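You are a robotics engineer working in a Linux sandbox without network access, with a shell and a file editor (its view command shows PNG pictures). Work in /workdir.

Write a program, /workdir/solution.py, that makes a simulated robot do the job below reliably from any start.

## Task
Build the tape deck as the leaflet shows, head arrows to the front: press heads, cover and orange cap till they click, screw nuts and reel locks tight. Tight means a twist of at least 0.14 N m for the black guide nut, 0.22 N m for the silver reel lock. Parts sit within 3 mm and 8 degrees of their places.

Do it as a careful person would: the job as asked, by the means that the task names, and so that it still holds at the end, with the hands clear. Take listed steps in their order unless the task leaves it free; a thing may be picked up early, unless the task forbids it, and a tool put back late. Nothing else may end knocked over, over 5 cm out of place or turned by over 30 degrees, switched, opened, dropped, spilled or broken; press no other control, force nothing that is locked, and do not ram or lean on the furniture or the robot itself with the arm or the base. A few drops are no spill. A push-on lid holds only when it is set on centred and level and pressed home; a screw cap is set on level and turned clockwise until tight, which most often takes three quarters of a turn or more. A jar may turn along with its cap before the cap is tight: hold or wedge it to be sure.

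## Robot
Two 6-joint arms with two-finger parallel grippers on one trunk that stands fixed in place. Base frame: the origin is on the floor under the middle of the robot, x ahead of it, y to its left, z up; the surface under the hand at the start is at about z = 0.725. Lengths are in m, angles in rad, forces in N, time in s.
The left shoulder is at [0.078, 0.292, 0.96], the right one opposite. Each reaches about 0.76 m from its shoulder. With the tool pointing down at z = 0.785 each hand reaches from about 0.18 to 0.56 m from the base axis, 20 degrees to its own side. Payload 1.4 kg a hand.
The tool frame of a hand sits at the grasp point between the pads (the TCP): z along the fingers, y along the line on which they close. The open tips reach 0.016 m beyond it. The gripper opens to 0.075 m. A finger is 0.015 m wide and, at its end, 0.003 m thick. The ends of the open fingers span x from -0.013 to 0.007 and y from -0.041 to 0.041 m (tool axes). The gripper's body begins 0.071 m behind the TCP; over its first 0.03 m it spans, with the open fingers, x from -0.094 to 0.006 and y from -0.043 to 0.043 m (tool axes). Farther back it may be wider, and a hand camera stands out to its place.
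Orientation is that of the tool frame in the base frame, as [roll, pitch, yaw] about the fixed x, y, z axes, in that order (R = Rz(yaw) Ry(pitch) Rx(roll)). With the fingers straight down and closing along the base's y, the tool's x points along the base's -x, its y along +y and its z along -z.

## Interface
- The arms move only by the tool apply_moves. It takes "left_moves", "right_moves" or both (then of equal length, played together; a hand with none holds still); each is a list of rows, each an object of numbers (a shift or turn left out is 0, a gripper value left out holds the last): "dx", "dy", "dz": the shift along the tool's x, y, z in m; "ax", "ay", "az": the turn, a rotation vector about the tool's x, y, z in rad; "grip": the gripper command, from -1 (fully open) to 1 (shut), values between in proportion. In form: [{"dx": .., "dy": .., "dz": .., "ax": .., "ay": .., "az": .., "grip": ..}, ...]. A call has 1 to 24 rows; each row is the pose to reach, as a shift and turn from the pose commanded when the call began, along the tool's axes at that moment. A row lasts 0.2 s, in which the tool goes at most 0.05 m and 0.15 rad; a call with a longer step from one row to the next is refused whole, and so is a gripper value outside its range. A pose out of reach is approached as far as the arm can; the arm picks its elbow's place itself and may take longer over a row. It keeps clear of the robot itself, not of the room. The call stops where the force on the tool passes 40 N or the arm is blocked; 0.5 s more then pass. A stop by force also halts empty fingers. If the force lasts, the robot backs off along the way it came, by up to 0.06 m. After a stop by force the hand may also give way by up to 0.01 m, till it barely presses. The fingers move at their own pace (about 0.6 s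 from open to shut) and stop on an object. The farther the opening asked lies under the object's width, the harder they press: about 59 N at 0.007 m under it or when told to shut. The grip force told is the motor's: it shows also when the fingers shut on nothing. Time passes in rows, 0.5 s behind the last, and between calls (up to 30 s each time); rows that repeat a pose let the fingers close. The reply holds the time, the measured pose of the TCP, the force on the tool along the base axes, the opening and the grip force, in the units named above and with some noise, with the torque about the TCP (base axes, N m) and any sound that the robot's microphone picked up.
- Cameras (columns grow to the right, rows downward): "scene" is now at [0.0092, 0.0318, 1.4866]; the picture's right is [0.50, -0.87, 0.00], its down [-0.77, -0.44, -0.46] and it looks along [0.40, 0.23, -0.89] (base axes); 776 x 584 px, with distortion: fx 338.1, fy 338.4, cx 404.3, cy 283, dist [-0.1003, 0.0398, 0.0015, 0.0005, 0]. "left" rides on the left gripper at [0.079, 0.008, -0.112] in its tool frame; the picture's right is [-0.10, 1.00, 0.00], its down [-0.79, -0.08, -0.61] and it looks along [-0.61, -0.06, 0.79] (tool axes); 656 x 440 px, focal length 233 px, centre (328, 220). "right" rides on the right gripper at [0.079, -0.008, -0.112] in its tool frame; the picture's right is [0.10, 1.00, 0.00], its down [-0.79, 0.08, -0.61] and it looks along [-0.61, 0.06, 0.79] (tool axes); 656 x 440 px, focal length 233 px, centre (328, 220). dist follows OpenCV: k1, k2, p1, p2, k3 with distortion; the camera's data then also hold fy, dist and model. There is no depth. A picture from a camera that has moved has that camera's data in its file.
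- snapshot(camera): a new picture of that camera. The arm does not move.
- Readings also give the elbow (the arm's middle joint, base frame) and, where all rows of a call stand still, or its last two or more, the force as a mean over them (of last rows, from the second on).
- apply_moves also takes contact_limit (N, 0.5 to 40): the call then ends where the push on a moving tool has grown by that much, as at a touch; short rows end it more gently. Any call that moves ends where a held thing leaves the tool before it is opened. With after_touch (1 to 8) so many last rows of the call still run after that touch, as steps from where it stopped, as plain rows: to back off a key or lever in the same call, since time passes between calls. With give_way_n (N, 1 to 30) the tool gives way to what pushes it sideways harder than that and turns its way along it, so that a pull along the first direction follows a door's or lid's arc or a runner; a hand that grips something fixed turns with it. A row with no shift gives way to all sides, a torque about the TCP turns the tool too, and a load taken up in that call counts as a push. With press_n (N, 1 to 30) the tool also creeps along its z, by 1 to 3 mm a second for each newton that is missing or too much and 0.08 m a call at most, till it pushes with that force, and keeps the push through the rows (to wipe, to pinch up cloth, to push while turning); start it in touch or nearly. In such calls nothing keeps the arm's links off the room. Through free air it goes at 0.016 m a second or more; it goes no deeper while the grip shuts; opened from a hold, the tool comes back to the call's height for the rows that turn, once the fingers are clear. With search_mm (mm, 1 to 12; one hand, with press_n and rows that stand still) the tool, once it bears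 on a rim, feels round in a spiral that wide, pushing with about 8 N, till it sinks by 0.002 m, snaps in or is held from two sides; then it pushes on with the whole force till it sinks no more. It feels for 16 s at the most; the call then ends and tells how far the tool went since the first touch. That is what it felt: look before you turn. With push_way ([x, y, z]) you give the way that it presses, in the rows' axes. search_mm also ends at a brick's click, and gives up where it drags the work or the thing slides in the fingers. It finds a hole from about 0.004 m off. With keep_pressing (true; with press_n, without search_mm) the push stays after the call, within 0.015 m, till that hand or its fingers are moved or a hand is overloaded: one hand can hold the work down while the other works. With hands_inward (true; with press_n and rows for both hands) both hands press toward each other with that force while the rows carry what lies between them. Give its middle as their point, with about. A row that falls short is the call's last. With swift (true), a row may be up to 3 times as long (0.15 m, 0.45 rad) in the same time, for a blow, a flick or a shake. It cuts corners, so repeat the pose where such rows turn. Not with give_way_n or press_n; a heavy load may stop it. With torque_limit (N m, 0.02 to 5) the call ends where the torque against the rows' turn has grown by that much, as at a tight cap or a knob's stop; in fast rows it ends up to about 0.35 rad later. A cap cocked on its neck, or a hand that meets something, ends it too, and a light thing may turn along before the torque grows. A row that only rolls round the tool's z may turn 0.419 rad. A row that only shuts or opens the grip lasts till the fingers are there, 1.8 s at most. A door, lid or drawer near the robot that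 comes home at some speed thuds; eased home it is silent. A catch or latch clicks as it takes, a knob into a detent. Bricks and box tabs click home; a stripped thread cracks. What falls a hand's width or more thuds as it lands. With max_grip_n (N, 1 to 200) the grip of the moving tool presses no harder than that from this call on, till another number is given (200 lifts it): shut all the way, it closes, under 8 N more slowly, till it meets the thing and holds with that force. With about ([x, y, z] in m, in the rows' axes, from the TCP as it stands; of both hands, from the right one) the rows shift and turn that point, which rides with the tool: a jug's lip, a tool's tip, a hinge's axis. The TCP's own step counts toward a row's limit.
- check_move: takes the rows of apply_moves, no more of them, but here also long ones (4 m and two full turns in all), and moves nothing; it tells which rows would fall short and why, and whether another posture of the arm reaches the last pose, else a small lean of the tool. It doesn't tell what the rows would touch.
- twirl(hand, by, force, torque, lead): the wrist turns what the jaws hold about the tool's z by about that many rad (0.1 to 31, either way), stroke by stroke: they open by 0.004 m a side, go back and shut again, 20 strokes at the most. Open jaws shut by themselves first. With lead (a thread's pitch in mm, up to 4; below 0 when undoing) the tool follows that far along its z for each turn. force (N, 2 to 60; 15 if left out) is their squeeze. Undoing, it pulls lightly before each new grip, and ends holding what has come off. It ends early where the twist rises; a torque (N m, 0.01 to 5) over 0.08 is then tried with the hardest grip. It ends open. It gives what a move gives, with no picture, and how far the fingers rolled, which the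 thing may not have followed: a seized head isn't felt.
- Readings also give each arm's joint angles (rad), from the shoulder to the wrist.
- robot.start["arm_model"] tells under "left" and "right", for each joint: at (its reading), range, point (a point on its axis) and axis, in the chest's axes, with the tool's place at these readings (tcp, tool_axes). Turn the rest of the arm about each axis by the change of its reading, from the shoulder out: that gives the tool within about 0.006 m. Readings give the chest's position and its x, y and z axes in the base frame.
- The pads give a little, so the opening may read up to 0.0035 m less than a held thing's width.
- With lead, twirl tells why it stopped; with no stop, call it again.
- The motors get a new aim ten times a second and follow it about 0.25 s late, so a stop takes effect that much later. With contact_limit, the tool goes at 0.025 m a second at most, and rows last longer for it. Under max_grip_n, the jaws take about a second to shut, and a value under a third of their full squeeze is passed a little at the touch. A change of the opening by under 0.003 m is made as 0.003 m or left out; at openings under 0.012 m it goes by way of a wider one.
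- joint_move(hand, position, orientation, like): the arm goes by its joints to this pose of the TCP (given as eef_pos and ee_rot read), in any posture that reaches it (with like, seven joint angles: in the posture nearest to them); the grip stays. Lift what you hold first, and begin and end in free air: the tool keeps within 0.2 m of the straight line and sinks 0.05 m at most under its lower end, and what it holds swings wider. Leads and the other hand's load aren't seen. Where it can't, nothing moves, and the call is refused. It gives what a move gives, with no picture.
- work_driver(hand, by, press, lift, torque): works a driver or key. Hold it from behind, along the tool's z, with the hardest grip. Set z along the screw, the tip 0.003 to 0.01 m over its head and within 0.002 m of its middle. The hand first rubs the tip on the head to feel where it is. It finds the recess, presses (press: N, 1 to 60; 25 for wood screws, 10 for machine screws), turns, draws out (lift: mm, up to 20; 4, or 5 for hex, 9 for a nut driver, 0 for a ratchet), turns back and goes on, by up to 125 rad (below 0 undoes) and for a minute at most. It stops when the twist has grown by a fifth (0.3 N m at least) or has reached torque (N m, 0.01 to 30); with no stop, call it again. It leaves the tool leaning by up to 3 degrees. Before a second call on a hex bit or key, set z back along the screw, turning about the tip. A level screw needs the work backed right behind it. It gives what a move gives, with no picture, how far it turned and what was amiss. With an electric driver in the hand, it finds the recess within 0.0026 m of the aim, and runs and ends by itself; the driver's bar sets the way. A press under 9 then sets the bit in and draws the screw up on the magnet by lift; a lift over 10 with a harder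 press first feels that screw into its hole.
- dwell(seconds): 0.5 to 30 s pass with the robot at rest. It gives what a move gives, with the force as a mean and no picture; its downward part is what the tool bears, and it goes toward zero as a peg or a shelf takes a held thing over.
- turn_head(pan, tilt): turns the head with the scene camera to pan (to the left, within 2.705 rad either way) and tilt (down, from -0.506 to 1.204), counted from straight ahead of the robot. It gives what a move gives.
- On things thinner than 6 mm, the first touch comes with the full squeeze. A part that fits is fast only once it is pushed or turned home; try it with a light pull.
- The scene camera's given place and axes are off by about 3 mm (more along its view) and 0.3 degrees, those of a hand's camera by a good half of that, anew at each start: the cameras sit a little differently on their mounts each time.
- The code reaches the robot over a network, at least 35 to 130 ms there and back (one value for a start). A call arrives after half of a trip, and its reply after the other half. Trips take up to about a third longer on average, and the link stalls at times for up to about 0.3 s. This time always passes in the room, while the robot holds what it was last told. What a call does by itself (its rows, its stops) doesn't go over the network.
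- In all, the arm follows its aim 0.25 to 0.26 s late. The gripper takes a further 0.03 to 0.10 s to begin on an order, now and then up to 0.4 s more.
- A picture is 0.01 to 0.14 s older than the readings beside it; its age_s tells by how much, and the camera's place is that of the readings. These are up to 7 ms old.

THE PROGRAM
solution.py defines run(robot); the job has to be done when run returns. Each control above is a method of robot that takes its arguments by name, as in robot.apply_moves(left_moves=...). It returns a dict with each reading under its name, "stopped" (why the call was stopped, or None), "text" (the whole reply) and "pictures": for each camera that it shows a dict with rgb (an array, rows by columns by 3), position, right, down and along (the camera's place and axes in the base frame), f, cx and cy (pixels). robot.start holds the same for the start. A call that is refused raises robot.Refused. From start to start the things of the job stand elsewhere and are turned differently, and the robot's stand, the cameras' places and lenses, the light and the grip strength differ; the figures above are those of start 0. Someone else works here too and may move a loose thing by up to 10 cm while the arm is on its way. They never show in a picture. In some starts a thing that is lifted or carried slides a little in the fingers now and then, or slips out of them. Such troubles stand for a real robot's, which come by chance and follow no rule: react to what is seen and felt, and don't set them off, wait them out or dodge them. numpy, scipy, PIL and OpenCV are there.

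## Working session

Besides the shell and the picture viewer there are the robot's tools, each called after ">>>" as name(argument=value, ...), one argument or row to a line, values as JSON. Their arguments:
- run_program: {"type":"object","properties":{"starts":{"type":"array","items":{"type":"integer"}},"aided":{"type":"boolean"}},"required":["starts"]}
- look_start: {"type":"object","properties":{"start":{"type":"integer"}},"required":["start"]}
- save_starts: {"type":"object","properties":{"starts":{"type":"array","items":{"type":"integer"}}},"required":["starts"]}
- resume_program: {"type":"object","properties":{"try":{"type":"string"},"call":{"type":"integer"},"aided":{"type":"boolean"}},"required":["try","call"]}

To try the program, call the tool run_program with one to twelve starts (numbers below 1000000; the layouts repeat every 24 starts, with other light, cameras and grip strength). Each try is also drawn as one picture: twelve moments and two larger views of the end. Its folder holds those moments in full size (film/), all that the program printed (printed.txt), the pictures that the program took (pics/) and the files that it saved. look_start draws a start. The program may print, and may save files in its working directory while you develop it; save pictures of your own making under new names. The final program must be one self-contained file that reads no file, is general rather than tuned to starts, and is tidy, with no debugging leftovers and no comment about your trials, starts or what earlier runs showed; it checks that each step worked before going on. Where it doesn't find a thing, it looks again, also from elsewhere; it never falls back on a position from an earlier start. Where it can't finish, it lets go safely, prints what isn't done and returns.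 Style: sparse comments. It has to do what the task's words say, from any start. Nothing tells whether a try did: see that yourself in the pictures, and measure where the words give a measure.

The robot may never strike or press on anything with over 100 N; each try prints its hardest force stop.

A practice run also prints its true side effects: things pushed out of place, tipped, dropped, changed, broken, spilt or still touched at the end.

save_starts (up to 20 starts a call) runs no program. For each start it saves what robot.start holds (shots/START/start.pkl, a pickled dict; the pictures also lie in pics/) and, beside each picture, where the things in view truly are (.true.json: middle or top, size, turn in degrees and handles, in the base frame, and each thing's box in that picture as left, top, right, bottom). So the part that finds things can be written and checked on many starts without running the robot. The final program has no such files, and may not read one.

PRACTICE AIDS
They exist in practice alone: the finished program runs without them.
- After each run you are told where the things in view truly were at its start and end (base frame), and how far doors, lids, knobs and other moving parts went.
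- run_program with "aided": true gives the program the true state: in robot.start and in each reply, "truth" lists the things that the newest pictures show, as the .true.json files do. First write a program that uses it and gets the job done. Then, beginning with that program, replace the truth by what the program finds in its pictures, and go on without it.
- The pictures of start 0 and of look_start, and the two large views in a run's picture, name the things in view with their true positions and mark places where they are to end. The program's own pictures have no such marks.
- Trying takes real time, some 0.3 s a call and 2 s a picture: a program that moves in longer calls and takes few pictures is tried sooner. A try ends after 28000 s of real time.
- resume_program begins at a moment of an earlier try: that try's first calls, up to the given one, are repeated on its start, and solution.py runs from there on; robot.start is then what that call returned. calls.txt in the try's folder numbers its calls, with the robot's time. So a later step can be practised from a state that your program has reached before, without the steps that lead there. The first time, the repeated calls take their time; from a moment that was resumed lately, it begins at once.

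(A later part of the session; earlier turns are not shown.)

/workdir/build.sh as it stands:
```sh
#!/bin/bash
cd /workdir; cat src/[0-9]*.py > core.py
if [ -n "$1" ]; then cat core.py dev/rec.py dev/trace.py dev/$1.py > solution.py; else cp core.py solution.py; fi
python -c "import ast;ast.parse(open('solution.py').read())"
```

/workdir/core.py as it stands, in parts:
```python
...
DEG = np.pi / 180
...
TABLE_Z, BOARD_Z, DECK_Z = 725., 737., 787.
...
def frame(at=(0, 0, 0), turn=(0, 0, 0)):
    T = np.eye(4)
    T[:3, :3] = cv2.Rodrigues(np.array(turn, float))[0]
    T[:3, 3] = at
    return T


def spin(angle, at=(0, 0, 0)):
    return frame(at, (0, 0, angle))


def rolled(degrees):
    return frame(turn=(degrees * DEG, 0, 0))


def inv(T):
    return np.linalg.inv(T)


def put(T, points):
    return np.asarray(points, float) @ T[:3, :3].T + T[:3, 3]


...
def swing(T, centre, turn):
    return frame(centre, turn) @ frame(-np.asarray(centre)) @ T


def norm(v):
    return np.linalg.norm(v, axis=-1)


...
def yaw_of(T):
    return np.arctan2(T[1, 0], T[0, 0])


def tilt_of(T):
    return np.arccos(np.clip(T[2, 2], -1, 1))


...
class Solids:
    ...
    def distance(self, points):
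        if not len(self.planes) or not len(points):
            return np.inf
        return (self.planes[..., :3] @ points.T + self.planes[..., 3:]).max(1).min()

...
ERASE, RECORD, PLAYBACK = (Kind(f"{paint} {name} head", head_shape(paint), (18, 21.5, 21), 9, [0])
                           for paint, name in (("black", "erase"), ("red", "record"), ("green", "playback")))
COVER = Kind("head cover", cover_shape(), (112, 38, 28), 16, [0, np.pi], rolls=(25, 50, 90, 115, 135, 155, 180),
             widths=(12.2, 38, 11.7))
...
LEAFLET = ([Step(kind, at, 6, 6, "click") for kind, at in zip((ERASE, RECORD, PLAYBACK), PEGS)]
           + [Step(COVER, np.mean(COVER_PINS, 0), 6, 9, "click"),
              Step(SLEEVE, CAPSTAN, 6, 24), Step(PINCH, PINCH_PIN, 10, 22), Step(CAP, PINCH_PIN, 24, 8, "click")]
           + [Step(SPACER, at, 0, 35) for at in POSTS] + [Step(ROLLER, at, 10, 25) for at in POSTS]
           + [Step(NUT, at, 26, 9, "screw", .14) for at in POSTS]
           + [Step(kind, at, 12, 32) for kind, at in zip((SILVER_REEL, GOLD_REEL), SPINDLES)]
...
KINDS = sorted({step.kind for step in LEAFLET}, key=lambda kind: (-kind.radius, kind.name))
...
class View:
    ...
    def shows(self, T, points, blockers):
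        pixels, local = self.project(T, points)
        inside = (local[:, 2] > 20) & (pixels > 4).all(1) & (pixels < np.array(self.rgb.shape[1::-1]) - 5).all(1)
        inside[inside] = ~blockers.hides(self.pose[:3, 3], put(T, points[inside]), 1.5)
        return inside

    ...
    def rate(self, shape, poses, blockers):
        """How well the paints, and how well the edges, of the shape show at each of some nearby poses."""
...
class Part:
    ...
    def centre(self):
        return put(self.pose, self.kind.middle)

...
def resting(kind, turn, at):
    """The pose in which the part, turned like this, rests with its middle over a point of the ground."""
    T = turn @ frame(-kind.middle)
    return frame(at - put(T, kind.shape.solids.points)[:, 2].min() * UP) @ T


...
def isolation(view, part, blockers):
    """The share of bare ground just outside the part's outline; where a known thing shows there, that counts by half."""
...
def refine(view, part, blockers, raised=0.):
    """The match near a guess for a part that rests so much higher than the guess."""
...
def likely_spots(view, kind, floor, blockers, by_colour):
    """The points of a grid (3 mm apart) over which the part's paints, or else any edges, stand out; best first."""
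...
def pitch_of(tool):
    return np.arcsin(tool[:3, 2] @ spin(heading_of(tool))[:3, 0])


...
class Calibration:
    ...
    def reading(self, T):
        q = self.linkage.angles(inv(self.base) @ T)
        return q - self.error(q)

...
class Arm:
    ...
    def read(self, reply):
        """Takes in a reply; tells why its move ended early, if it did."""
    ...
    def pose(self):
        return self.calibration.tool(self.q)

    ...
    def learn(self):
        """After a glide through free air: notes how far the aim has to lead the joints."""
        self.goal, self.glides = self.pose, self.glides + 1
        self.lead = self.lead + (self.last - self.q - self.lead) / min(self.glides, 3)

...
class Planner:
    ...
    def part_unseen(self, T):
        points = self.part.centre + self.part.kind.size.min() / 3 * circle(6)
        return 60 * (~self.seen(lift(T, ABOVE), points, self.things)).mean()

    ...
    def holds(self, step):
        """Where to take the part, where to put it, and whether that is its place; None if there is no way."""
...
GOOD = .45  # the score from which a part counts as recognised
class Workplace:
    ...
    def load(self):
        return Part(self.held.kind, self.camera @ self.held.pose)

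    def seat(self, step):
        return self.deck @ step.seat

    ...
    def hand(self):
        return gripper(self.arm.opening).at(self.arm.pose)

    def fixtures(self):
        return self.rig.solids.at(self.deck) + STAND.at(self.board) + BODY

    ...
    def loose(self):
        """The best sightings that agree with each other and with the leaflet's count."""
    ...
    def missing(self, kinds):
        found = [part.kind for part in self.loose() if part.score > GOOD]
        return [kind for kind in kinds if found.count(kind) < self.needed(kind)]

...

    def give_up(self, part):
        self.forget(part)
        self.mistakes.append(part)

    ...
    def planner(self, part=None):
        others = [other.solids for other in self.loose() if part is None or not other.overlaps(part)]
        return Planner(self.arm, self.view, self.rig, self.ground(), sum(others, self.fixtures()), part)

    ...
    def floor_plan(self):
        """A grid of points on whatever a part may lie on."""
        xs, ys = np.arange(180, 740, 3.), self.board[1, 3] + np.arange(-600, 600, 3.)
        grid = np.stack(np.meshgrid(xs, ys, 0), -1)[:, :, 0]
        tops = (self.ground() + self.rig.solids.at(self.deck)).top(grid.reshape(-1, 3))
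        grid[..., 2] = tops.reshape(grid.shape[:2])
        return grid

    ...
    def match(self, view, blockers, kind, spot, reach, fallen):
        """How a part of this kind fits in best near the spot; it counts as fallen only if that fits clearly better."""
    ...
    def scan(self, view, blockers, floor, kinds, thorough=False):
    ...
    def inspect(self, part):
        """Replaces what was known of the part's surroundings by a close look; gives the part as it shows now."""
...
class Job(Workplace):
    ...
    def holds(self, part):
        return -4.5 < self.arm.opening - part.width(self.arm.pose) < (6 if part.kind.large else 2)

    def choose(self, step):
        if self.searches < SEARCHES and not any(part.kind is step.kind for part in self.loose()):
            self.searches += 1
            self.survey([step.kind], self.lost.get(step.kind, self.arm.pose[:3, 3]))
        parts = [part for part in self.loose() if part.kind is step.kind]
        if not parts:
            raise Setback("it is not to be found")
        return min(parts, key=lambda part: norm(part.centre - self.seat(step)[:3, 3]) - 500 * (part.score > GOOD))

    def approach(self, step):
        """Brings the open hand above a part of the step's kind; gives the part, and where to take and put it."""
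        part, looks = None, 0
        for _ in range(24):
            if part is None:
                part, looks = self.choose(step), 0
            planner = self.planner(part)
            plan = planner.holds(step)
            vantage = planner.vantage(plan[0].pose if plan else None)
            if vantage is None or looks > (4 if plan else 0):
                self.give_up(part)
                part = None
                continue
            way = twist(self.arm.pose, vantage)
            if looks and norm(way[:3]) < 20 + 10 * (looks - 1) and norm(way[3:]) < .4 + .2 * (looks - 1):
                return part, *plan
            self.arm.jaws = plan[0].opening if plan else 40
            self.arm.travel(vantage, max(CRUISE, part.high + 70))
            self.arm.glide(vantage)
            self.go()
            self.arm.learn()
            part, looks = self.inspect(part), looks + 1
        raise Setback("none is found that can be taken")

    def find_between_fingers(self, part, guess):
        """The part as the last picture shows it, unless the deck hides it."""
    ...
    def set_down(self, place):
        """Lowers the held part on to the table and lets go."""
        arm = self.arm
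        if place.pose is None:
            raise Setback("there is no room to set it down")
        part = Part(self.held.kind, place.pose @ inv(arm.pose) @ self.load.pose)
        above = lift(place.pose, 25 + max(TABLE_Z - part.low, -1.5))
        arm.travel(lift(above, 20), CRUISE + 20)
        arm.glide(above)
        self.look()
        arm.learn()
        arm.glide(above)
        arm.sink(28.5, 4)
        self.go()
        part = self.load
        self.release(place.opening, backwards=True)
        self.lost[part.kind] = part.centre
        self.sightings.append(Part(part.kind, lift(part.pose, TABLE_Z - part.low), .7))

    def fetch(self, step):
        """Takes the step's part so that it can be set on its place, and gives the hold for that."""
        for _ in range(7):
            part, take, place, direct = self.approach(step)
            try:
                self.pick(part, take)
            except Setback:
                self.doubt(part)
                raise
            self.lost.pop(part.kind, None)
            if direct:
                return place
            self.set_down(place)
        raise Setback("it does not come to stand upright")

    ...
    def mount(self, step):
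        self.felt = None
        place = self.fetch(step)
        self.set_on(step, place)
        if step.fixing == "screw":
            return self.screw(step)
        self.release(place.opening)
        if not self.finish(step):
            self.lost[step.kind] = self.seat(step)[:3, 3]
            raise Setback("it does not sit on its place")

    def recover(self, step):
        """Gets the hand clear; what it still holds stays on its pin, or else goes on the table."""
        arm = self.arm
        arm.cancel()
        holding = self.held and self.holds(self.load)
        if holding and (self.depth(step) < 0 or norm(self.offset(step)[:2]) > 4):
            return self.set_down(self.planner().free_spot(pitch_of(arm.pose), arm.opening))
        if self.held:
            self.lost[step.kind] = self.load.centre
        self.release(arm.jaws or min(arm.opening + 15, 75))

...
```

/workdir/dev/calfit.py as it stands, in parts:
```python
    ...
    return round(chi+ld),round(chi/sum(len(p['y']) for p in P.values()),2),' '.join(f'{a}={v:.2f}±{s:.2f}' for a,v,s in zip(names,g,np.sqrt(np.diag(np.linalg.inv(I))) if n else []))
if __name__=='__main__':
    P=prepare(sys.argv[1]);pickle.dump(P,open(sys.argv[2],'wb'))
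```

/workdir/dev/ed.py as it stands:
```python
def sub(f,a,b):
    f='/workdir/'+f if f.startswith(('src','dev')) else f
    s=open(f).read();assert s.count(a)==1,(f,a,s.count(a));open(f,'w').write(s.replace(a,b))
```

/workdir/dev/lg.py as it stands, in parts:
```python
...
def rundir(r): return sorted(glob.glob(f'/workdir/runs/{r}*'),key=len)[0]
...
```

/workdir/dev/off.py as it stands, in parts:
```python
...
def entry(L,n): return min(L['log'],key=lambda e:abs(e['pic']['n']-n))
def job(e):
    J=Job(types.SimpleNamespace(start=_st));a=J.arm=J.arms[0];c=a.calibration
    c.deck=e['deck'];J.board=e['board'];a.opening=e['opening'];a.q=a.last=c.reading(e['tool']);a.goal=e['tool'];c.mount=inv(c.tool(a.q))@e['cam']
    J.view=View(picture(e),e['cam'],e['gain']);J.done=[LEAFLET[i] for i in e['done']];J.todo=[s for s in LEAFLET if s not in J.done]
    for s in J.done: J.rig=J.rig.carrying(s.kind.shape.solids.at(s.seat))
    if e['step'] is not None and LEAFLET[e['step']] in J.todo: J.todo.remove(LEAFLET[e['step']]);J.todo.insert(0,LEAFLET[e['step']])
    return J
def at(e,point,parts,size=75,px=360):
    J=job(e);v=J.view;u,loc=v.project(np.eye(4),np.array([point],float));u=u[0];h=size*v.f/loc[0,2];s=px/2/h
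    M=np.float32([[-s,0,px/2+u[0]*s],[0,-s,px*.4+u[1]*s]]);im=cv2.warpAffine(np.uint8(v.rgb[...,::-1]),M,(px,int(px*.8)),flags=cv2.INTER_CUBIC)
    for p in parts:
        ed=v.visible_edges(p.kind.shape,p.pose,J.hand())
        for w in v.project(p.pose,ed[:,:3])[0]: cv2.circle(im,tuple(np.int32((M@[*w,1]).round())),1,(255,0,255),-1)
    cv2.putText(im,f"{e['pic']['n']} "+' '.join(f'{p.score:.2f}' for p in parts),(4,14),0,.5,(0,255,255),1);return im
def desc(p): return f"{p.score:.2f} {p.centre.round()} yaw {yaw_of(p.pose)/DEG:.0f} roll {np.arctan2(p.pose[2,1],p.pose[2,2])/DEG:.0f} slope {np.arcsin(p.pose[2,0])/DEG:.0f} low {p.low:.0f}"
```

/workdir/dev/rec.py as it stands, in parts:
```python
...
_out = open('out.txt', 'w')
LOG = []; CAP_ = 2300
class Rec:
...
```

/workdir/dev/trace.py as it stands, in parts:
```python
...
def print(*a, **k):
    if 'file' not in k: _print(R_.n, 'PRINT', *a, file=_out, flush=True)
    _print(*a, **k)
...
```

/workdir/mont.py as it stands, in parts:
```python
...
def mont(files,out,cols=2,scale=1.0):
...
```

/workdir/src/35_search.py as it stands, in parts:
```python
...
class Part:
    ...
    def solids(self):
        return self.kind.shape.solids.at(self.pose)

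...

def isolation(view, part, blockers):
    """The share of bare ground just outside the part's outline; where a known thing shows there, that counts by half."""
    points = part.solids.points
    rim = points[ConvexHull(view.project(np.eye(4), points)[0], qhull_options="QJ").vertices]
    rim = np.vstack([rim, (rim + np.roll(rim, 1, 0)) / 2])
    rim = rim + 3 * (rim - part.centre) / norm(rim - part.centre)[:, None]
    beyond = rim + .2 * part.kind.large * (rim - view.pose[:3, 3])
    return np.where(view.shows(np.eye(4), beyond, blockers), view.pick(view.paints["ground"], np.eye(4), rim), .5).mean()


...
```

```bash
cd /workdir; ./build.sh >/dev/null; cat > dev/cv.py <<'EOF'
# fallen covers: offline worlds with the parts that were known then
import sys,re;sys.path.insert(0,'/workdir/dev')
from off import *
def known(run,n):
    lines=[l for l in open(rundir(run)+'/out.txt') if ' SURVEY ' in l and int(l.split()[0])<=n]
    P=[]
    for m in re.finditer(r'(\w+) (\w+) ([\d.]+) \[ *([-\d.]+) +([-\d.]+) +([-\d.]+)\] t(\d+)',lines[0]):
        k=[k for k in KINDS if k.name.split()[-2][:5]==m[1] and k.name.split()[-1]==m[2]][0]
        if k not in (ERASE,RECORD,PLAYBACK,COVER): P.append(Part(k,frame(np.array([float(m[i]) for i in (4,5,6)])-k.middle),float(m[3])))
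    return P
_L={}
def world(run,n,lost=None):
    L=_L.get(run) or _L.setdefault(run,load(run));e=entry(L,n);J=job(e);J.sightings=known(run,n)
    J.lost[COVER]=np.array(lost if lost is not None else (500,20,850.));return e,J
EOF
cat > /tmp/a.py <<'EOF'
import sys;sys.path.insert(0,'/workdir/dev')
from cv import *
ims=[]
for run,ns,c in (('021_start22',(144,149,157),(483,43,759)),('021_start1',(102,109),(554,6,758)),('021_start2',(154,157,160,190),(475,34,759))):
  for n in ns:
    e,J=world(run,n);v=J.view;bl=J.hand()+J.fixtures();bl2=sum((p.solids for p in J.loose()),bl);fl=J.floor_plan()
    print(run,n,[ (likely_spots(v,COVER,fl,bl2,bc)[:4,:2]-c[:2]).round().astype(int).tolist() for bc in (True,False)])
    t0=time.time();ps=[J.match(v,b,COVER,np.array([*c[:2],737.]),25,True) for b in (bl,bl2)]
    for p in ps: print('   ',desc(p),np.round(v.rate(COVER.shape,p.pose[None],bl2),2).ravel(),'iso',round(isolation(v,p,bl2),2),round(time.time()-t0))
    ims.append(at(e,c,ps[1:]))
mont(ims,'/workdir/v/a.png',3)
EOF
python /tmp/a.py
```

```text
021_start22 144 [[[-6, 30], [-168, 144], [144, -84], [210, 18]], [[-21, 33], [168, 12], [-114, 57], [-165, 63]]]
    0.36 [485.  43. 758.] yaw -84 roll 152 slope 2 low 735 [0.95 0.61] iso 0.57 10
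    0.35 [485.  42. 757.] yaw -86 roll 152 slope 1 low 735 [0.96 0.61] iso 0.57 10
021_start22 149 [[[-12, 18], [234, -264], [153, 180], [21, 177]], [[-18, 21], [171, 3], [228, -96]]]
    0.65 [485.  44. 758.] yaw -86 roll 150 slope 2 low 735 [1.   0.72] iso 0.96 10
    0.65 [485.  44. 758.] yaw -86 roll 150 slope 2 low 735 [1.   0.72] iso 0.96 10
021_start22 157 [[[-72, 201], [-180, -6], [3, -252], [-69, -264]], [[-198, -321], [-126, 48], [-93, -69], [-18, 201]]]
    0.32 [496.  32. 752.] yaw -86 roll 169 slope 3 low 731 [0.97 0.57] iso 0.76 6
    0.28 [497.  34. 761.] yaw 88 roll 110 slope -4 low 735 [1.   0.59] iso 0.67 6
021_start1 102 [[[22, -10], [-131, -268], [-125, -97], [184, -106]], [[-227, -46], [-101, 8], [-146, -76], [31, 20]]]
    0.69 [557.   5. 755.] yaw 122 roll 28 slope -8 low 733 [1.   0.88] iso 0.77 9
    0.75 [557.   5. 755.] yaw 122 roll 28 slope -8 low 733 [1.   0.88] iso 0.77 9
021_start1 109 [[[28, -10], [-245, -334], [-140, -106], [-137, -268]], [[-242, -334], [109, 8], [-14, 20]]]
    0.44 [558.   7. 755.] yaw 120 roll 23 slope -8 low 733 [0.65 0.81] iso 0.79 10
    0.51 [558.   7. 756.] yaw 121 roll 24 slope -8 low 734 [0.65 0.81] iso 0.79 10
021_start2 154 [[[-10, -27], [248, -144], [-58, 114], [143, -147]], [[-19, -27], [173, -39]]]
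    0.64 [474.  34. 759.] yaw -84 roll 125 slope 1 low 734 [0.99 0.78] iso 0.76 9
    0.63 [474.  34. 759.] yaw -84 roll 125 slope 1 low 734 [0.99 0.78] iso 0.76 9
021_start2 157 [[[122, -117], [-16, 3], [263, -132], [125, -30]], [[-115, -135], [-4, -78], [-19, -30]]]
    0.50 [475.  31. 760.] yaw -83 roll 125 slope -0 low 736 [1.01 0.83] iso 0.71 7
    0.49 [475.  31. 760.] yaw -83 roll 125 slope -0 low 736 [1.01 0.83] iso 0.71 7
021_start2 160 [[[125, 90], [-52, 93], [53, 117]], [[176, -33], [-160, 24]]]
    0.25 [474.  33. 759.] yaw -85 roll 125 slope 0 low 735 [1.01 0.67] iso 0.49 6
    0.26 [474.  33. 759.] yaw -85 roll 125 slope 0 low 735 [1.01 0.67] iso 0.49 6
021_start2 190 [[[122, -114], [263, -129], [-16, 6], [122, -30]], [[-118, -135], [-79, -84], [8, -90]]]
    0.45 [474.  32. 760.] yaw -84 roll 123 slope 0 low 736 [1.01 0.89] iso 0.61 8
    0.45 [474.  32. 760.] yaw -84 roll 123 slope 0 low 736 [1.01 0.89] iso 0.61 8
```

View /workdir/v/a.png

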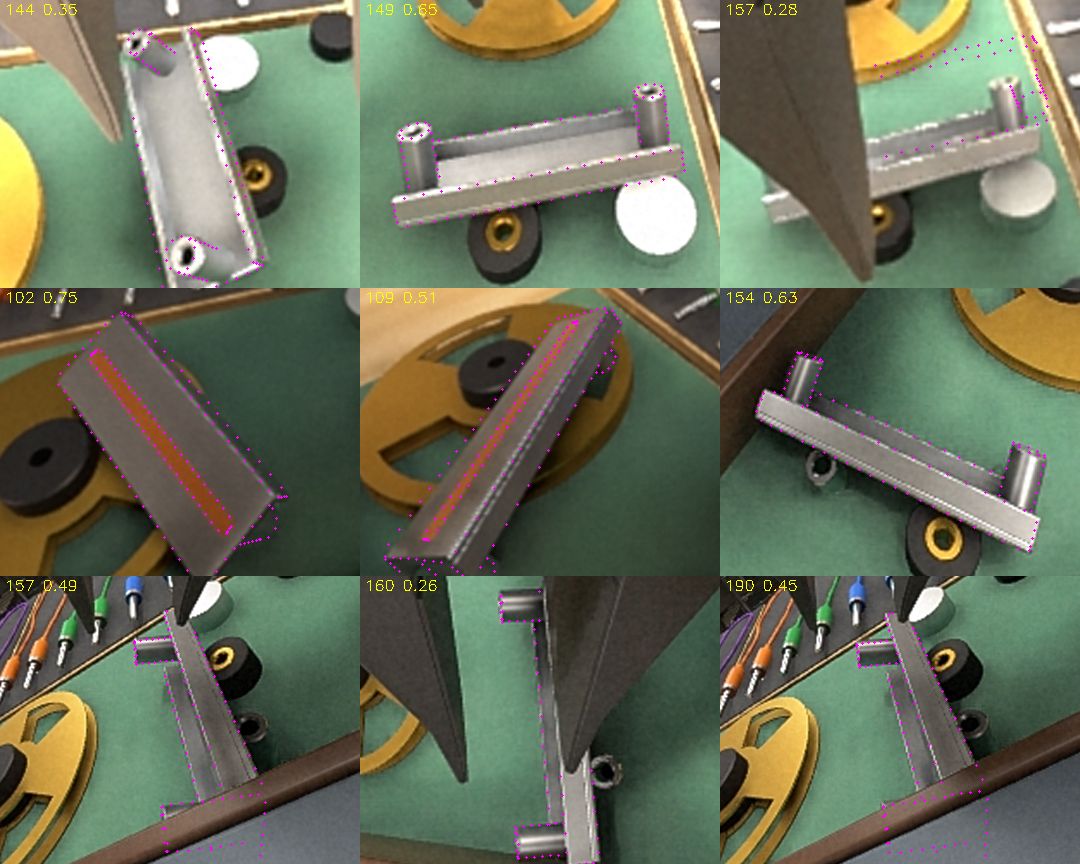

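```bash
cd /workdir; cat > /tmp/a.py <<'EOF'
import sys;sys.path.insert(0,'/workdir/dev')
from cv import *
for run,ns,c in (('021_start22',(144,149),(483,43,759)),('021_start1',(102,109),(554,6,758))):
  for n in ns:
    e,J=world(run,n);v=J.view;bl=J.hand()+J.fixtures();bl2=sum((p.solids for p in J.loose()),bl);fl=J.floor_plan()
    print(run,n)
    for bc in (True,False):
      for sp in likely_spots(v,COVER,fl,bl2,bc)[:3]:
        if norm((sp-c)[:2])<60:
          p=J.match(v,bl2,COVER,sp,25,True);print('   ',(sp-c).round(),desc(p),'bl',round(bl2.distance(p.centre[None])),[(o.kind.name,o.score,round(COVER.bulk.distance(put(inv(p.pose),o.centre[None])),1),round(o.kind.bulk.distance(put(inv(o.pose),p.centre[None])),1)) for o in J.loose() if norm(o.centre-p.centre)<90])
EOF
python /tmp/a.py
```

```text
021_start22 144
    [ -6.  30. -22.] 0.35 [485.  43. 757.] yaw -84 roll 152 slope 2 low 734 bl 18 [('rubber pinch roller', 0.96, np.float64(9.8), np.float64(18.4)), ('silver reel lock', 0.92, np.float64(14.6), np.float64(38.2))]
    [-21.  33. -22.] 0.25 [483.  38. 749.] yaw 97 roll 180 slope -5 low 730 bl 19 [('rubber pinch roller', 0.96, np.float64(5.4), np.float64(19.3)), ('silver reel lock', 0.92, np.float64(12.6), np.float64(33.3))]
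021_start22 149
    [-12.  18. -22.] 0.38 [482.  43. 758.] yaw -83 roll 133 slope -3 low 732 bl 16 [('rubber pinch roller', 0.96, np.float64(13.5), np.float64(16.1)), ('silver reel lock', 0.92, np.float64(16.9), np.float64(37.0))]
    [-18.  21. -22.] 0.38 [482.  42. 758.] yaw -83 roll 132 slope -4 low 731 bl 16 [('rubber pinch roller', 0.96, np.float64(13.8), np.float64(15.9)), ('silver reel lock', 0.92, np.float64(16.9), np.float64(36.7))]
021_start1 102
    [ 22. -10. -21.] 0.75 [557.   5. 756.] yaw 122 roll 28 slope -8 low 734 bl 7 [('empty gold reel', 0.86, np.float64(22.4), np.float64(7.0))]
021_start1 109
    [ 28. -10. -21.] 0.34 [561.   6. 752.] yaw 126 roll 46 slope -3 low 735 bl 3 [('empty gold reel', 0.86, np.float64(9.5), np.float64(2.5))]
    [-14.  20. -21.] 0.49 [559.   7. 754.] yaw 120 roll 23 slope -9 low 732 bl 5 [('empty gold reel', 0.86, np.float64(20.5), np.float64(5.5))]
```

```bash
cd /workdir; cp -r src /tmp/src_021; cat dev/ed.py; python - <<'EOF'
import sys;sys.path.insert(0,'/workdir/dev')
from ed import sub
sub('35_search','''        return (norm(self.centre - other.centre) < self.kind.radius + other.kind.radius
                and any(a.kind.bulk.distance(put(inv(a.pose), b.centre[None])) < b.kind.size.min() / 3
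                        for a, b in ((self, other), (other, self))))
''','''        """Whether both cannot be there; a large part may lie across another."""
        across = self.kind is not other.kind and any(part.kind.large and not part.upright for part in (self, other))
        return (norm(self.centre - other.centre) < self.kind.radius + other.kind.radius
                and any(a.kind.bulk.distance(put(inv(a.pose), b.centre[None])) < (not across) * b.kind.size.min() / 3
                        for a, b in ((self, other), (other, self))))
''')
sub('35_search','''    part = max(parts, key=lambda part: part.score, default=Part(kind, frame(at), 0))
''','''    part = max(parts, key=lambda part: part.score, default=Part(kind, frame(at), 0))
    for _ in range(2 if kind.large and part.score > .25 and not part.upright else 0):
        part = rock(view, part, blockers)
''')
sub('35_search','''def likely_spots(''','''def rock(view, part, blockers):
    """A large part may be propped up in any way, so its match is tried again from poses round it."""
    turns = [(roll, 0, 0) for roll in (-20, -10, 10, 20)] + [(0, slope, 0) for slope in (-8, 8)]
    poses = [swing(part.pose, part.centre, part.pose[:3, :3] @ turn * DEG) for turn in turns]
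    poses += [frame(share * (view.pose[:3, 3] - part.centre)) @ part.pose for share in (-.04, .04)]
    return max([part] + [refine(view, Part(part.kind, pose), blockers) for pose in poses], key=lambda part: part.score)


def likely_spots(''')
sub('50_look','''        axis = found.pose[:3, 2]
''','''        if part.kind.large and part.score > GOOD > found.score:  # much of it may be hidden from here
            found = refine(view, part, blockers)
            found.score = min(found.score, part.score) * (found.score > GOOD)
        axis = found.pose[:3, 2]
''')
sub('50_look','''blockers.distance(part.centre[None]) > 3:''','''blockers.distance(part.centre[None]) > (0 if kind.large else 3):''')
sub('60_job','''            if vantage is None or looks > (4 if plan else 0):''','''            if vantage is None or looks and not plan:''')
sub('60_job','''            self.arm.learn()
            part, looks = self.inspect(part), looks + 1
''','''            self.arm.learn()
            if looks == 3:
                return part, *plan
            part, looks = self.inspect(part), looks + 1
''')
EOF
./build.sh >/dev/null; python /tmp/a.py
```

```text
def sub(f,a,b):
    f='/workdir/'+f if f.startswith(('src','dev')) else f
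    s=open(f).read();assert s.count(a)==1,(f,a,s.count(a));open(f,'w').write(s.replace(a,b))
021_start22 144
    [ -6.  30. -22.] 0.35 [485.  43. 757.] yaw -84 roll 152 slope 2 low 734 bl 18 [('rubber pinch roller', 0.96, np.float64(9.8), np.float64(18.4)), ('silver reel lock', 0.92, np.float64(14.6), np.float64(38.2))]
    [-21.  33. -22.] 0.25 [483.  38. 749.] yaw 97 roll 180 slope -5 low 730 bl 19 [('rubber pinch roller', 0.96, np.float64(5.4), np.float64(19.3)), ('silver reel lock', 0.92, np.float64(12.6), np.float64(33.3))]
021_start22 149
    [-12.  18. -22.] 0.38 [482.  43. 758.] yaw -83 roll 133 slope -3 low 732 bl 16 [('rubber pinch roller', 0.96, np.float64(13.5), np.float64(16.1)), ('silver reel lock', 0.92, np.float64(16.9), np.float64(37.0))]
    [-18.  21. -22.] 0.38 [482.  42. 758.] yaw -83 roll 132 slope -4 low 731 bl 16 [('rubber pinch roller', 0.96, np.float64(13.8), np.float64(15.9)), ('silver reel lock', 0.92, np.float64(16.9), np.float64(36.7))]
021_start1 102
    [ 22. -10. -21.] 0.75 [557.   5. 756.] yaw 122 roll 28 slope -8 low 734 bl 7 [('empty gold reel', 0.86, np.float64(22.4), np.float64(7.0))]
021_start1 109
    [ 28. -10. -21.] 0.34 [561.   6. 752.] yaw 126 roll 46 slope -3 low 735 bl 3 [('empty gold reel', 0.86, np.float64(9.5), np.float64(2.5))]
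    [-14.  20. -21.] 0.49 [559.   7. 754.] yaw 120 roll 23 slope -9 low 732 bl 5 [('empty gold reel', 0.86, np.float64(20.5), np.float64(5.5))]Traceback (most recent call last):
  File "<stdin>", line 3, in <module>
  File "/workdir/dev/ed.py", line 3, in sub
    s=open(f).read();assert s.count(a)==1,(f,a,s.count(a));open(f,'w').write(s.replace(a,b))
      ~~~~^^^
FileNotFoundError: [Errno 2] No such file or directory: '35_search'
```

```bash
cd /workdir; cat > dev/ed.py <<'EOF'
def sub(f,a,b):
    f='/workdir/'+f if f.startswith(('src','dev')) else f if '/' in f else f'/workdir/src/{f}.py'
    s=open(f).read();assert s.count(a)==1,(f,a,s.count(a));open(f,'w').write(s.replace(a,b))
EOF
python - <<'EOF'
import sys;sys.path.insert(0,'/workdir/dev')
from ed import sub
sub('35_search','''        return (norm(self.centre - other.centre) < self.kind.radius + other.kind.radius
                and any(a.kind.bulk.distance(put(inv(a.pose), b.centre[None])) < b.kind.size.min() / 3
                        for a, b in ((self, other), (other, self))))
''','''        """Whether they cannot both be there; a fallen large part may lie across another."""
        across = self.kind is not other.kind and any(part.kind.large and not part.upright for part in (self, other))
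        return (norm(self.centre - other.centre) < self.kind.radius + other.kind.radius
                and any(a.kind.bulk.distance(put(inv(a.pose), b.centre[None])) < (not across) * b.kind.size.min() / 3
                        for a, b in ((self, other), (other, self))))
''')
sub('35_search','''    part = max(parts, key=lambda part: part.score, default=Part(kind, frame(at), 0))
''','''    part = max(parts, key=lambda part: part.score, default=Part(kind, frame(at), 0))
    for _ in range(2 if kind.large and part.score > .25 and not part.upright else 0):
        part = rock(view, part, blockers)
''')
sub('35_search','''def likely_spots(''','''def rock(view, part, blockers):
    """A large part may be propped up in any way, so its match is tried again from poses round it."""
    turns = [(roll, 0, 0) for roll in (-20, -10, 10, 20)] + [(0, slope, 0) for slope in (-8, 8)]
    poses = [swing(part.pose, part.centre, part.pose[:3, :3] @ turn * DEG) for turn in turns]
    poses += [frame(share * (view.pose[:3, 3] - part.centre)) @ part.pose for share in (-.04, .04)]
    return max([part] + [refine(view, Part(part.kind, pose), blockers) for pose in poses], key=lambda part: part.score)


def likely_spots(''')
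sub('50_look','''        axis = found.pose[:3, 2]
''','''        if part.kind.large and part.score > GOOD > found.score:  # much of it may be hidden from here
            found = refine(view, part, blockers)
            found.score = min(found.score, part.score) * (found.score > GOOD)
        axis = found.pose[:3, 2]
''')
sub('50_look','''blockers.distance(part.centre[None]) > 3:''','''blockers.distance(part.centre[None]) > (0 if kind.large else 3):''')
sub('60_job','''            if vantage is None or looks > (4 if plan else 0):''','''            if vantage is None or looks and not plan:''')
sub('60_job','''            self.arm.learn()
            part, looks = self.inspect(part), looks + 1
''','''            self.arm.learn()
            if looks == 3:
                return part, *plan
            part, looks = self.inspect(part), looks + 1
''')
EOF
./build.sh >/dev/null; python /tmp/a.py | cut -c1-100
```

```text
021_start22 144
    [ -6.  30. -22.] 0.18 [484.  40. 749.] yaw -85 roll 154 slope 3 low 726 bl 19 [('rubber pinch ro
    [-21.  33. -22.] 0.13 [483.  37. 745.] yaw 97 roll -180 slope -6 low 725 bl 20 [('rubber pinch r
021_start22 149
    [-12.  18. -22.] 0.65 [485.  44. 758.] yaw -86 roll 150 slope 2 low 735 bl 18 [('rubber pinch ro
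    [-18.  21. -22.] 0.65 [485.  44. 759.] yaw -86 roll 150 slope 3 low 735 bl 18 [('rubber pinch ro
021_start1 102
    [ 22. -10. -21.] 0.55 [566.   1. 751.] yaw 121 roll -0 slope -0 low 737 bl 2 [('empty gold reel'
021_start1 109
    [ 28. -10. -21.] 0.55 [557.   7. 756.] yaw 121 roll 25 slope -8 low 734 bl 7 [('empty gold reel'
    [-14.  20. -21.] 0.55 [556.   8. 758.] yaw 121 roll 25 slope -7 low 737 bl 9 [('empty gold reel'
```

```bash
cd /workdir; python - <<'EOF'
import sys;sys.path.insert(0,'/workdir/dev')
from ed import sub
s=open('src/35_search.py').read()
a=s.index("    part = max(parts, key=lambda part: part.score, default=Part(kind, frame(at), 0))");b=s.index("def isolation(")
s=s[:a]+'''    if not parts:
        return Part(kind, frame(at), 0)
    part = weigh(view, max(parts, key=lambda part: part.score), at[2], blockers)
    for _ in range(2 if kind.large and part.score > .2 and not part.upright else 0):
        parts = [weigh(view, refine(view, other, blockers), at[2], blockers) for other in rocked(view, part)]
        part = max([part] + parts, key=lambda part: part.score)
    return part


def rocked(view, part):
    """Guesses round a match for a large part, which may be propped up in any way."""
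    turns = [(roll, 0, 0) for roll in (-20, -10, 10, 20)] + [(0, slope, 0) for slope in (-8, 8)]
    poses = [swing(part.pose, part.centre, part.pose[:3, :3] @ turn * DEG) for turn in turns]
    poses += [frame(share * (view.pose[:3, 3] - part.centre)) @ part.pose for share in (-.04, .04)]
    return [Part(part.kind, pose) for pose in poses]


def weigh(view, part, ground, blockers):
    """A match counts for less if it does not stand out from the ground, or is large and sunk in or mostly hidden."""
    score, large = part.score, part.kind.large
    if ground < BOARD_Z + 5:
        score *= min(1, isolation(view, part, blockers) + .12) ** (.5 if part.upright else 1 if large else 2)
    if large and not part.upright:
        score *= min(1, view.shows(np.eye(4), part.solids.points, blockers).mean() + .12)
        score /= 1 + (max(ground - part.low - 3, 0) / 20) ** 2
    return Part(part.kind, part.pose, score)


'''+s[b:]
a=s.index("def rock(view");b=s.index("def likely_spots(");s=s[:a]+s[b:]
open('src/35_search.py','w').write(s)
EOF
./build.sh >/dev/null; python /tmp/a.py | cut -c1-100
```

```text
021_start22 144
    [ -6.  30. -22.] 0.35 [485.  43. 757.] yaw -84 roll 152 slope 2 low 734 bl 18 [('rubber pinch ro
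    [-21.  33. -22.] 0.16 [484.  40. 749.] yaw 95 roll -155 slope -3 low 726 bl 19 [('rubber pinch r
021_start22 149
    [-12.  18. -22.] 0.65 [485.  44. 758.] yaw -86 roll 150 slope 2 low 735 bl 18 [('rubber pinch ro
    [-18.  21. -22.] 0.65 [485.  44. 759.] yaw -86 roll 150 slope 3 low 735 bl 18 [('rubber pinch ro
021_start1 102
    [ 22. -10. -21.] 0.75 [557.   5. 756.] yaw 122 roll 27 slope -8 low 734 bl 7 [('empty gold reel'
021_start1 109
    [ 28. -10. -21.] 0.55 [557.   7. 756.] yaw 121 roll 25 slope -8 low 734 bl 7 [('empty gold reel'
    [-14.  20. -21.] 0.55 [556.   8. 758.] yaw 121 roll 25 slope -7 low 737 bl 9 [('empty gold reel'
```

```bash
cd /workdir; cat > /tmp/b.py <<'EOF'
import sys;sys.path.insert(0,'/workdir/dev')
from cv import *
C={'018_start11':(117,135),'018_start2':(116,135),'019_start7':(111,135),'021_start7':(129,150),'021_start11':(115,132),'021_start12':(122,140),'021_start2':(147,170),'021_start22':(136,158),'021_start1':(96,116)}
for run in list(C)[int(sys.argv[1])::2]:
    a,b=C[run];L=load(run)
    ns=[e['pic']['n'] for e in L['log'] if a<e['pic']['n']<=b and e['tag']=='survey'][:4]
    for n in ns:
        try: e,J=world(run,n)
        except Exception as x: print(run,n,repr(x));continue
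        t0=time.time();J.scan(J.view,J.hand()+J.fixtures(),J.floor_plan(),[COVER],True)
        S=sorted((p for p in J.sightings if p.kind is COVER),key=lambda p:-p.score);U=[]
        for p in S:
            if not any(norm(p.centre-o.centre)<15 for o in U): U.append(p)
        print(run,n,round(time.time()-t0),'loose',[round(float(p.score),2) for p in J.loose() if p.kind is COVER],' | '.join(desc(p) for p in U[:2]),flush=True)
EOF
(python /tmp/b.py 0 > /tmp/b0 2>&1 & python /tmp/b.py 1 > /tmp/b1 2>&1; wait; cat /tmp/b0 /tmp/b1)
```

```text
018_start11 123 31 loose [0.55] 0.55 [472.  48. 758.] yaw -88 roll 133 slope 1 low 734 | 0.30 [583. -62. 757.] yaw 81 roll 119 slope 3 low 731
018_start11 125 20 loose [] 
018_start11 127 32 loose [0.53] 0.53 [471.  48. 757.] yaw -88 roll 131 slope 1 low 733
018_start11 129 5 loose [0.36] 0.36 [567. 112. 773.] yaw -7 roll 106 slope -4 low 747
019_start7 117 25 loose [0.67] 0.67 [528.   4. 759.] yaw 90 roll 88 slope 0 low 740 | 0.26 [ 622. -117.  749.] yaw 26 roll 114 slope -3 low 723
021_start11 121 25 loose [0.95] 0.95 [516.  45. 752.] yaw 92 roll 0 slope -0 low 738 | 0.34 [633. -76. 749.] yaw 27 roll 118 slope -4 low 722
021_start2 154 25 loose [0.67] 0.67 [475.  34. 759.] yaw -84 roll 125 slope -0 low 735 | 0.31 [ 693. -131.  749.] yaw 36 roll 113 slope -3 low 724
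021_start2 162 25 loose [0.68] 0.68 [473.  34. 761.] yaw -85 roll 125 slope 3 low 735 | 0.29 [ 733. -146.  746.] yaw 93 roll 111 slope 3 low 720
021_start2 164 30 loose [0.27] 0.27 [441. -90. 757.] yaw 177 roll 142 slope 3 low 732
021_start2 166 24 loose [0.27] 0.31 [614. 539. 767.] yaw 88 roll 134 slope -1 low 742 | 0.27 [577. 534. 761.] yaw 102 roll 120 slope 0 low 738
021_start1 102 29 loose [0.75] 0.75 [557.   5. 756.] yaw 122 roll 27 slope -8 low 734 | 0.32 [452. -90. 756.] yaw 178 roll 135 slope 2 low 731
021_start1 105 22 loose [0.34] 0.34 [476. 615. 758.] yaw -107 roll 134 slope -2 low 733
021_start1 107 25 loose [0.47] 0.47 [552.   9. 762.] yaw 121 roll 26 slope -7 low 741 | 0.27 [559.  20. 751.] yaw 125 roll 0 slope -0 low 737
021_start1 109 28 loose [0.55] 0.55 [556.   8. 758.] yaw 121 roll 25 slope -7 low 737 | 0.37 [401. -94. 789.] yaw -81 roll 9 slope -85 low 733
018_start2 122 21 loose [0.71] 0.71 [525.   6. 759.] yaw 88 roll 88 slope 0 low 739 | 0.33 [ 602. -108.  766.] yaw 79 roll 117 slope -4 low 739
018_start2 124 31 loose [0.39] 0.39 [660. 190. 810.] yaw 58 roll 133 slope 3 low 784 | 0.33 [510. 679. 747.] yaw 16 roll 156 slope -3 low 723
018_start2 126 31 loose [] 0.30 [606. -14. 766.] yaw 24 roll 116 slope -7 low 736 | 0.25 [488. -23. 760.] yaw -42 roll 118 slope -2 low 735
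018_start2 128 14 loose [0.32] 0.32 [382. 624. 761.] yaw 102 roll 118 slope -0 low 737 | 0.29 [375. 525. 758.] yaw -109 roll 158 slope 5 low 733
021_start7 136 32 loose [0.73] 0.73 [199. 623. 738.] yaw -112 roll -176 slope 2 low 721 | 0.40 [560. 531. 765.] yaw 97 roll 152 slope 7 low 738
021_start12 128 31 loose [0.9] 0.90 [525.   4. 751.] yaw -81 roll 2 slope 1 low 736 | 0.26 [306. -35. 749.] yaw -82 roll 117 slope 7 low 719
021_start22 144 30 loose [0.35] 0.35 [485.  43. 757.] yaw -84 roll 153 slope 2 low 734 | 0.32 [611. -36. 751.] yaw -175 roll 115 slope -1 low 727
021_start22 147 30 loose [] 
021_start22 149 28 loose [0.65] 0.65 [485.  44. 758.] yaw -86 roll 150 slope 2 low 735 | 0.31 [ 703. -200.  747.] yaw 85 roll 126 slope -3 low 720
021_start22 151 26 loose [0.26] 0.26 [392. -21. 762.] yaw 83 roll 138 slope -2 low 736
```

```bash
cd /workdir; python - <<'EOF'
import sys;sys.path.insert(0,'/workdir/dev')
from ed import sub
sub('50_look','''    def give_up(self, part):''','''    def lose(self, kind, point):
        """A part has left the fingers there; it is to be sought before doubtful sightings are followed up."""
        self.lost[kind] = point
        self.sightings = [part for part in self.sightings if part.kind is not kind or part.score > GOOD]

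    def give_up(self, part):''')
sub('60_job','''        self.lost[part.kind] = part.centre
''','''        self.lose(part.kind, part.centre)
''')
sub('60_job','''            self.lost.pop(part.kind, None)
''','''            if not self.missing([part.kind]):
                self.lost.pop(part.kind, None)
''')
sub('60_job','''            self.lost[step.kind] = self.seat(step)[:3, 3]
''','''            self.lose(step.kind, self.seat(step)[:3, 3])
''')
sub('60_job','''            self.lost[step.kind] = self.load.centre
''','''            self.lose(step.kind, self.load.centre)
''')
sub('dev/rec.py',"CAP_ = 2300","CAP_ = 3000");sub('dev/rec.py',"> 450","> 900")
EOF
./build.sh > /dev/null
cat > /tmp/c.py <<'EOF'
import sys;sys.path.insert(0,'/workdir/dev')
from cv import *
def mk(c,yaw,roll,slope): 
    R=spin(yaw*DEG)@frame(turn=(0,-slope*DEG,0))@rolled(roll);return Part(COVER,frame(c)@R@frame(-COVER.middle))
def chain(J,c):
    cal=J.arm.calibration;s='';t0=time.time()
    for k in range(5):
        pl=J.planner(c);r=pl.holds(LEAFLET[3])
        if not r: s+=' NONE';break
        take,place,d=r;T=place.pose@inv(take.pose)@c.pose;g=inv(c.pose)@take.pose
        s+=f" | s{pl.slack} {take.cost:.0f} o{take.opening:.0f} p{pitch_of(take.pose)/DEG:.0f} r{np.arcsin(take.pose[2,1])/DEG:.0f} > {place.cost:.0f} t{tilt_of(T)/DEG:.0f} e{abs(T[2,0]):.0f}"+(' V' if pl.part_unseen(take.pose)>15 else '')
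        if d: break
        if abs(T[2,0])<.5 and .3<tilt_of(T)<1.3: T=resting(COVER,spin(yaw_of(T))@rolled(np.sign(T[2,1])*48),np.array([*put(T,COVER.middle)[:2],725]))
        c=Part(COVER,T);J.arm.q=cal.reading(place.pose)
    return s+f' {time.time()-t0:.0f}s'
if __name__=='__main__':
  for run,n,a in (('018_start11',123,((472,48,758),-88,133,1)),('019_start7',117,((528,4,759),90,88,0)),('021_start2',154,((475,34,759),-84,125,0)),('021_start1',102,((557,5,756),122,27,-8)),('021_start22',149,((485,44,758),-86,150,2))):
    e,J=world(run,n);print(run,chain(J,mk(*a)),flush=True)
EOF
python /tmp/c.py
```

```text
018_start11  | s3 73 o30 p-31 r-33 > 32 t87 e1 | s0 40 o56 p-37 r1 > 20 t0 e0 | s0 20 o56 p0 r-0 > 36 t1 e0 3s
019_start7  | s6 80 o30 p-30 r-2 > 37 t87 e1 | s0 49 o56 p-37 r-0 > 25 t0 e0 | s0 20 o56 p-0 r0 > 39 t0 e0 5s
021_start2  | s0 32 o30 p30 r35 > 48 t87 e1 | s0 41 o56 p-37 r-0 > 25 t0 e0 | s0 20 o56 p0 r-0 > 40 t0 e0 3s
021_start1  | s3 49 o50 p38 r-17 > 24 t10 e0 | s0 21 o56 p0 r-10 > 39 t0 e0 5s
021_start22  | s3 56 o56 p32 r-20 > 34 t87 e1 | s0 41 o56 p-57 r-1 > 20 t0 e0 | s0 18 o56 p0 r0 > 34 t0 e0 4s
```

```bash
cd /workdir; grep -n "PRINT\|!!\|^[0-9]* == 1[1-6]" runs/021_start12/out.txt | cut -c1-200 | sed -n 1,60p | grep -v snap
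```

```text
127:122 PRINT head cover: test drop
354:319 == 11 black guide nut clock 554.6 cpu 54
387:391    !! apply  the torque grew by the amount asked; the commanded pose is  
390:400 == 12 black guide nut clock 754.6 cpu 56
423:472    !! apply  the torque grew by the amount asked; the commanded pose is  
426:485    !! apply  {'left hand out of reach, approached as far as the arm can': "row 1 (row 1: the arm can't take that pose from this posture; short by 0.0 m and 0.07 ra
427:485 PRINT black guide nut: left hand out of reach, approached as far as the arm can
433:494    !! apply  the torque grew by the amount asked; the commanded pose is  
436:501 == 13 full silver reel clock 987.0 cpu 60
465:527 == 14 empty gold reel clock 1025.4 cpu 61
488:547 == 15 silver reel lock clock 1055.5 cpu 63
521:611    !! apply  the torque grew by the amount asked; the commanded pose is  
526:633    !! apply  the torque grew by the amount asked; the commanded pose is  
529:645    !! apply  {'left hand out of reach, approached as far as the arm can': "row 1 (row 1: the arm can't take that pose from this posture; short by 0.0 m and 0.052 r
530:645 PRINT silver reel lock: left hand out of reach, approached as far as the arm can
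536:653    !! apply  the torque grew by the amount asked; the commanded pose is  
539:660    !! apply  {'left hand out of reach, approached as far as the arm can': "row 1 (row 1: the arm can't take that pose from this posture; short by 0.0 m and 0.052 r
540:660 PRINT silver reel lock: left hand out of reach, approached as far as the arm can
546:668    !! apply  the torque grew by the amount asked; the commanded pose is  
549:675    !! apply  {'left hand out of reach, approached as far as the arm can': "row 1 (row 1: the arm can't take that pose from this posture; short by 0.0 m and 0.052 r
550:675 PRINT silver reel lock: left hand out of reach, approached as far as the arm can
556:683    !! apply  the torque grew by the amount asked; the commanded pose is  
559:690    !! apply  {'left hand out of reach, approached as far as the arm can': "row 1 (row 1: the arm can't take that pose from this posture; short by 0.0 m and 0.052 r
560:690 PRINT silver reel lock: left hand out of reach, approached as far as the arm can
566:698    !! apply  the torque grew by the amount asked; the commanded pose is  
569:705 == 16 silver reel lock clock 1374.5 cpu 70
602:779    !! apply  the torque grew by the amount asked; the commanded pose is  
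605:792    !! apply  {'left hand out of reach, approached as far as the arm can': "row 1 (row 1: the arm can't take that pose from this posture; short by 0.0 m and 0.052 r
606:792 PRINT silver reel lock: left hand out of reach, approached as far as the arm can
612:800    !! apply  the torque grew by the amount asked; the commanded pose is  
615:807    !! apply  {'left hand out of reach, approached as far as the arm can': "row 1 (row 1: the arm can't take that pose from this posture; short by 0.0 m and 0.052 r
616:807 PRINT silver reel lock: left hand out of reach, approached as far as the arm can
622:815    !! apply  the torque grew by the amount asked; the commanded pose is  
625:822 PRINT failed []
626:823 PRINT todo 0
```

```bash
cd /workdir; grep -n "PRINT\|!!\|^[0-9]* == 1[1-6]" runs/021_start7/out.txt | cut -c1-200 | grep -v snap
```

```text
120:112 PRINT head cover: a pose is out of reach
137:129    !! apply  the held thing left the tool; the commanded pose is now the 
138:129 PRINT head cover: stopped in row 7 (left hand): the held thing left the tool; the commanded pose is now the measured one
339:314 PRINT guide roller: it is not between the fingers
389:356 == 11 black guide nut clock 740.7 cpu 106
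421:431    !! apply  the torque grew by the amount asked; the commanded pose is  
424:444 == 12 black guide nut clock 959.6 cpu 108
457:516    !! apply  the torque grew by the amount asked; the commanded pose is  
460:527 == 13 full silver reel clock 1169.2 cpu 110
489:553 == 14 empty gold reel clock 1208.8 cpu 112
516:577 == 15 silver reel lock clock 1244.1 cpu 113
549:650    !! apply  the torque grew by the amount asked; the commanded pose is  
552:660 == 16 silver reel lock clock 1464.7 cpu 118
575:681    !! apply  the force on the tool passed its limit at 40 N (the reading 
576:681 PRINT silver reel lock: stopped in row 22 (left hand): the force on the tool passed its limit at 40 N (the readings are from after the stop); the commanded pose is now the measured one
579:683    !! joint  the force on the tool passed its limit at 40 N (the reading 
580:684    !! apply  the force on the tool passed its limit at 40 N (the reading 
581:684 PRINT silver reel lock: stopped in row 8 (left hand): the force on the tool passed its limit at 40 N (the readings are from after the stop); the commanded pose is now the measured one
584:687    !! apply  the held thing left the tool; the commanded pose is now the 
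585:687 PRINT silver reel lock: stopped in row 4 (left hand): the held thing left the tool; the commanded pose is now the measured one
597:725    !! apply  the torque grew by the amount asked; the commanded pose is  
604:757    !! apply  the torque grew by the amount asked; the commanded pose is  
607:769 PRINT failed []
608:770 PRINT todo 0
```

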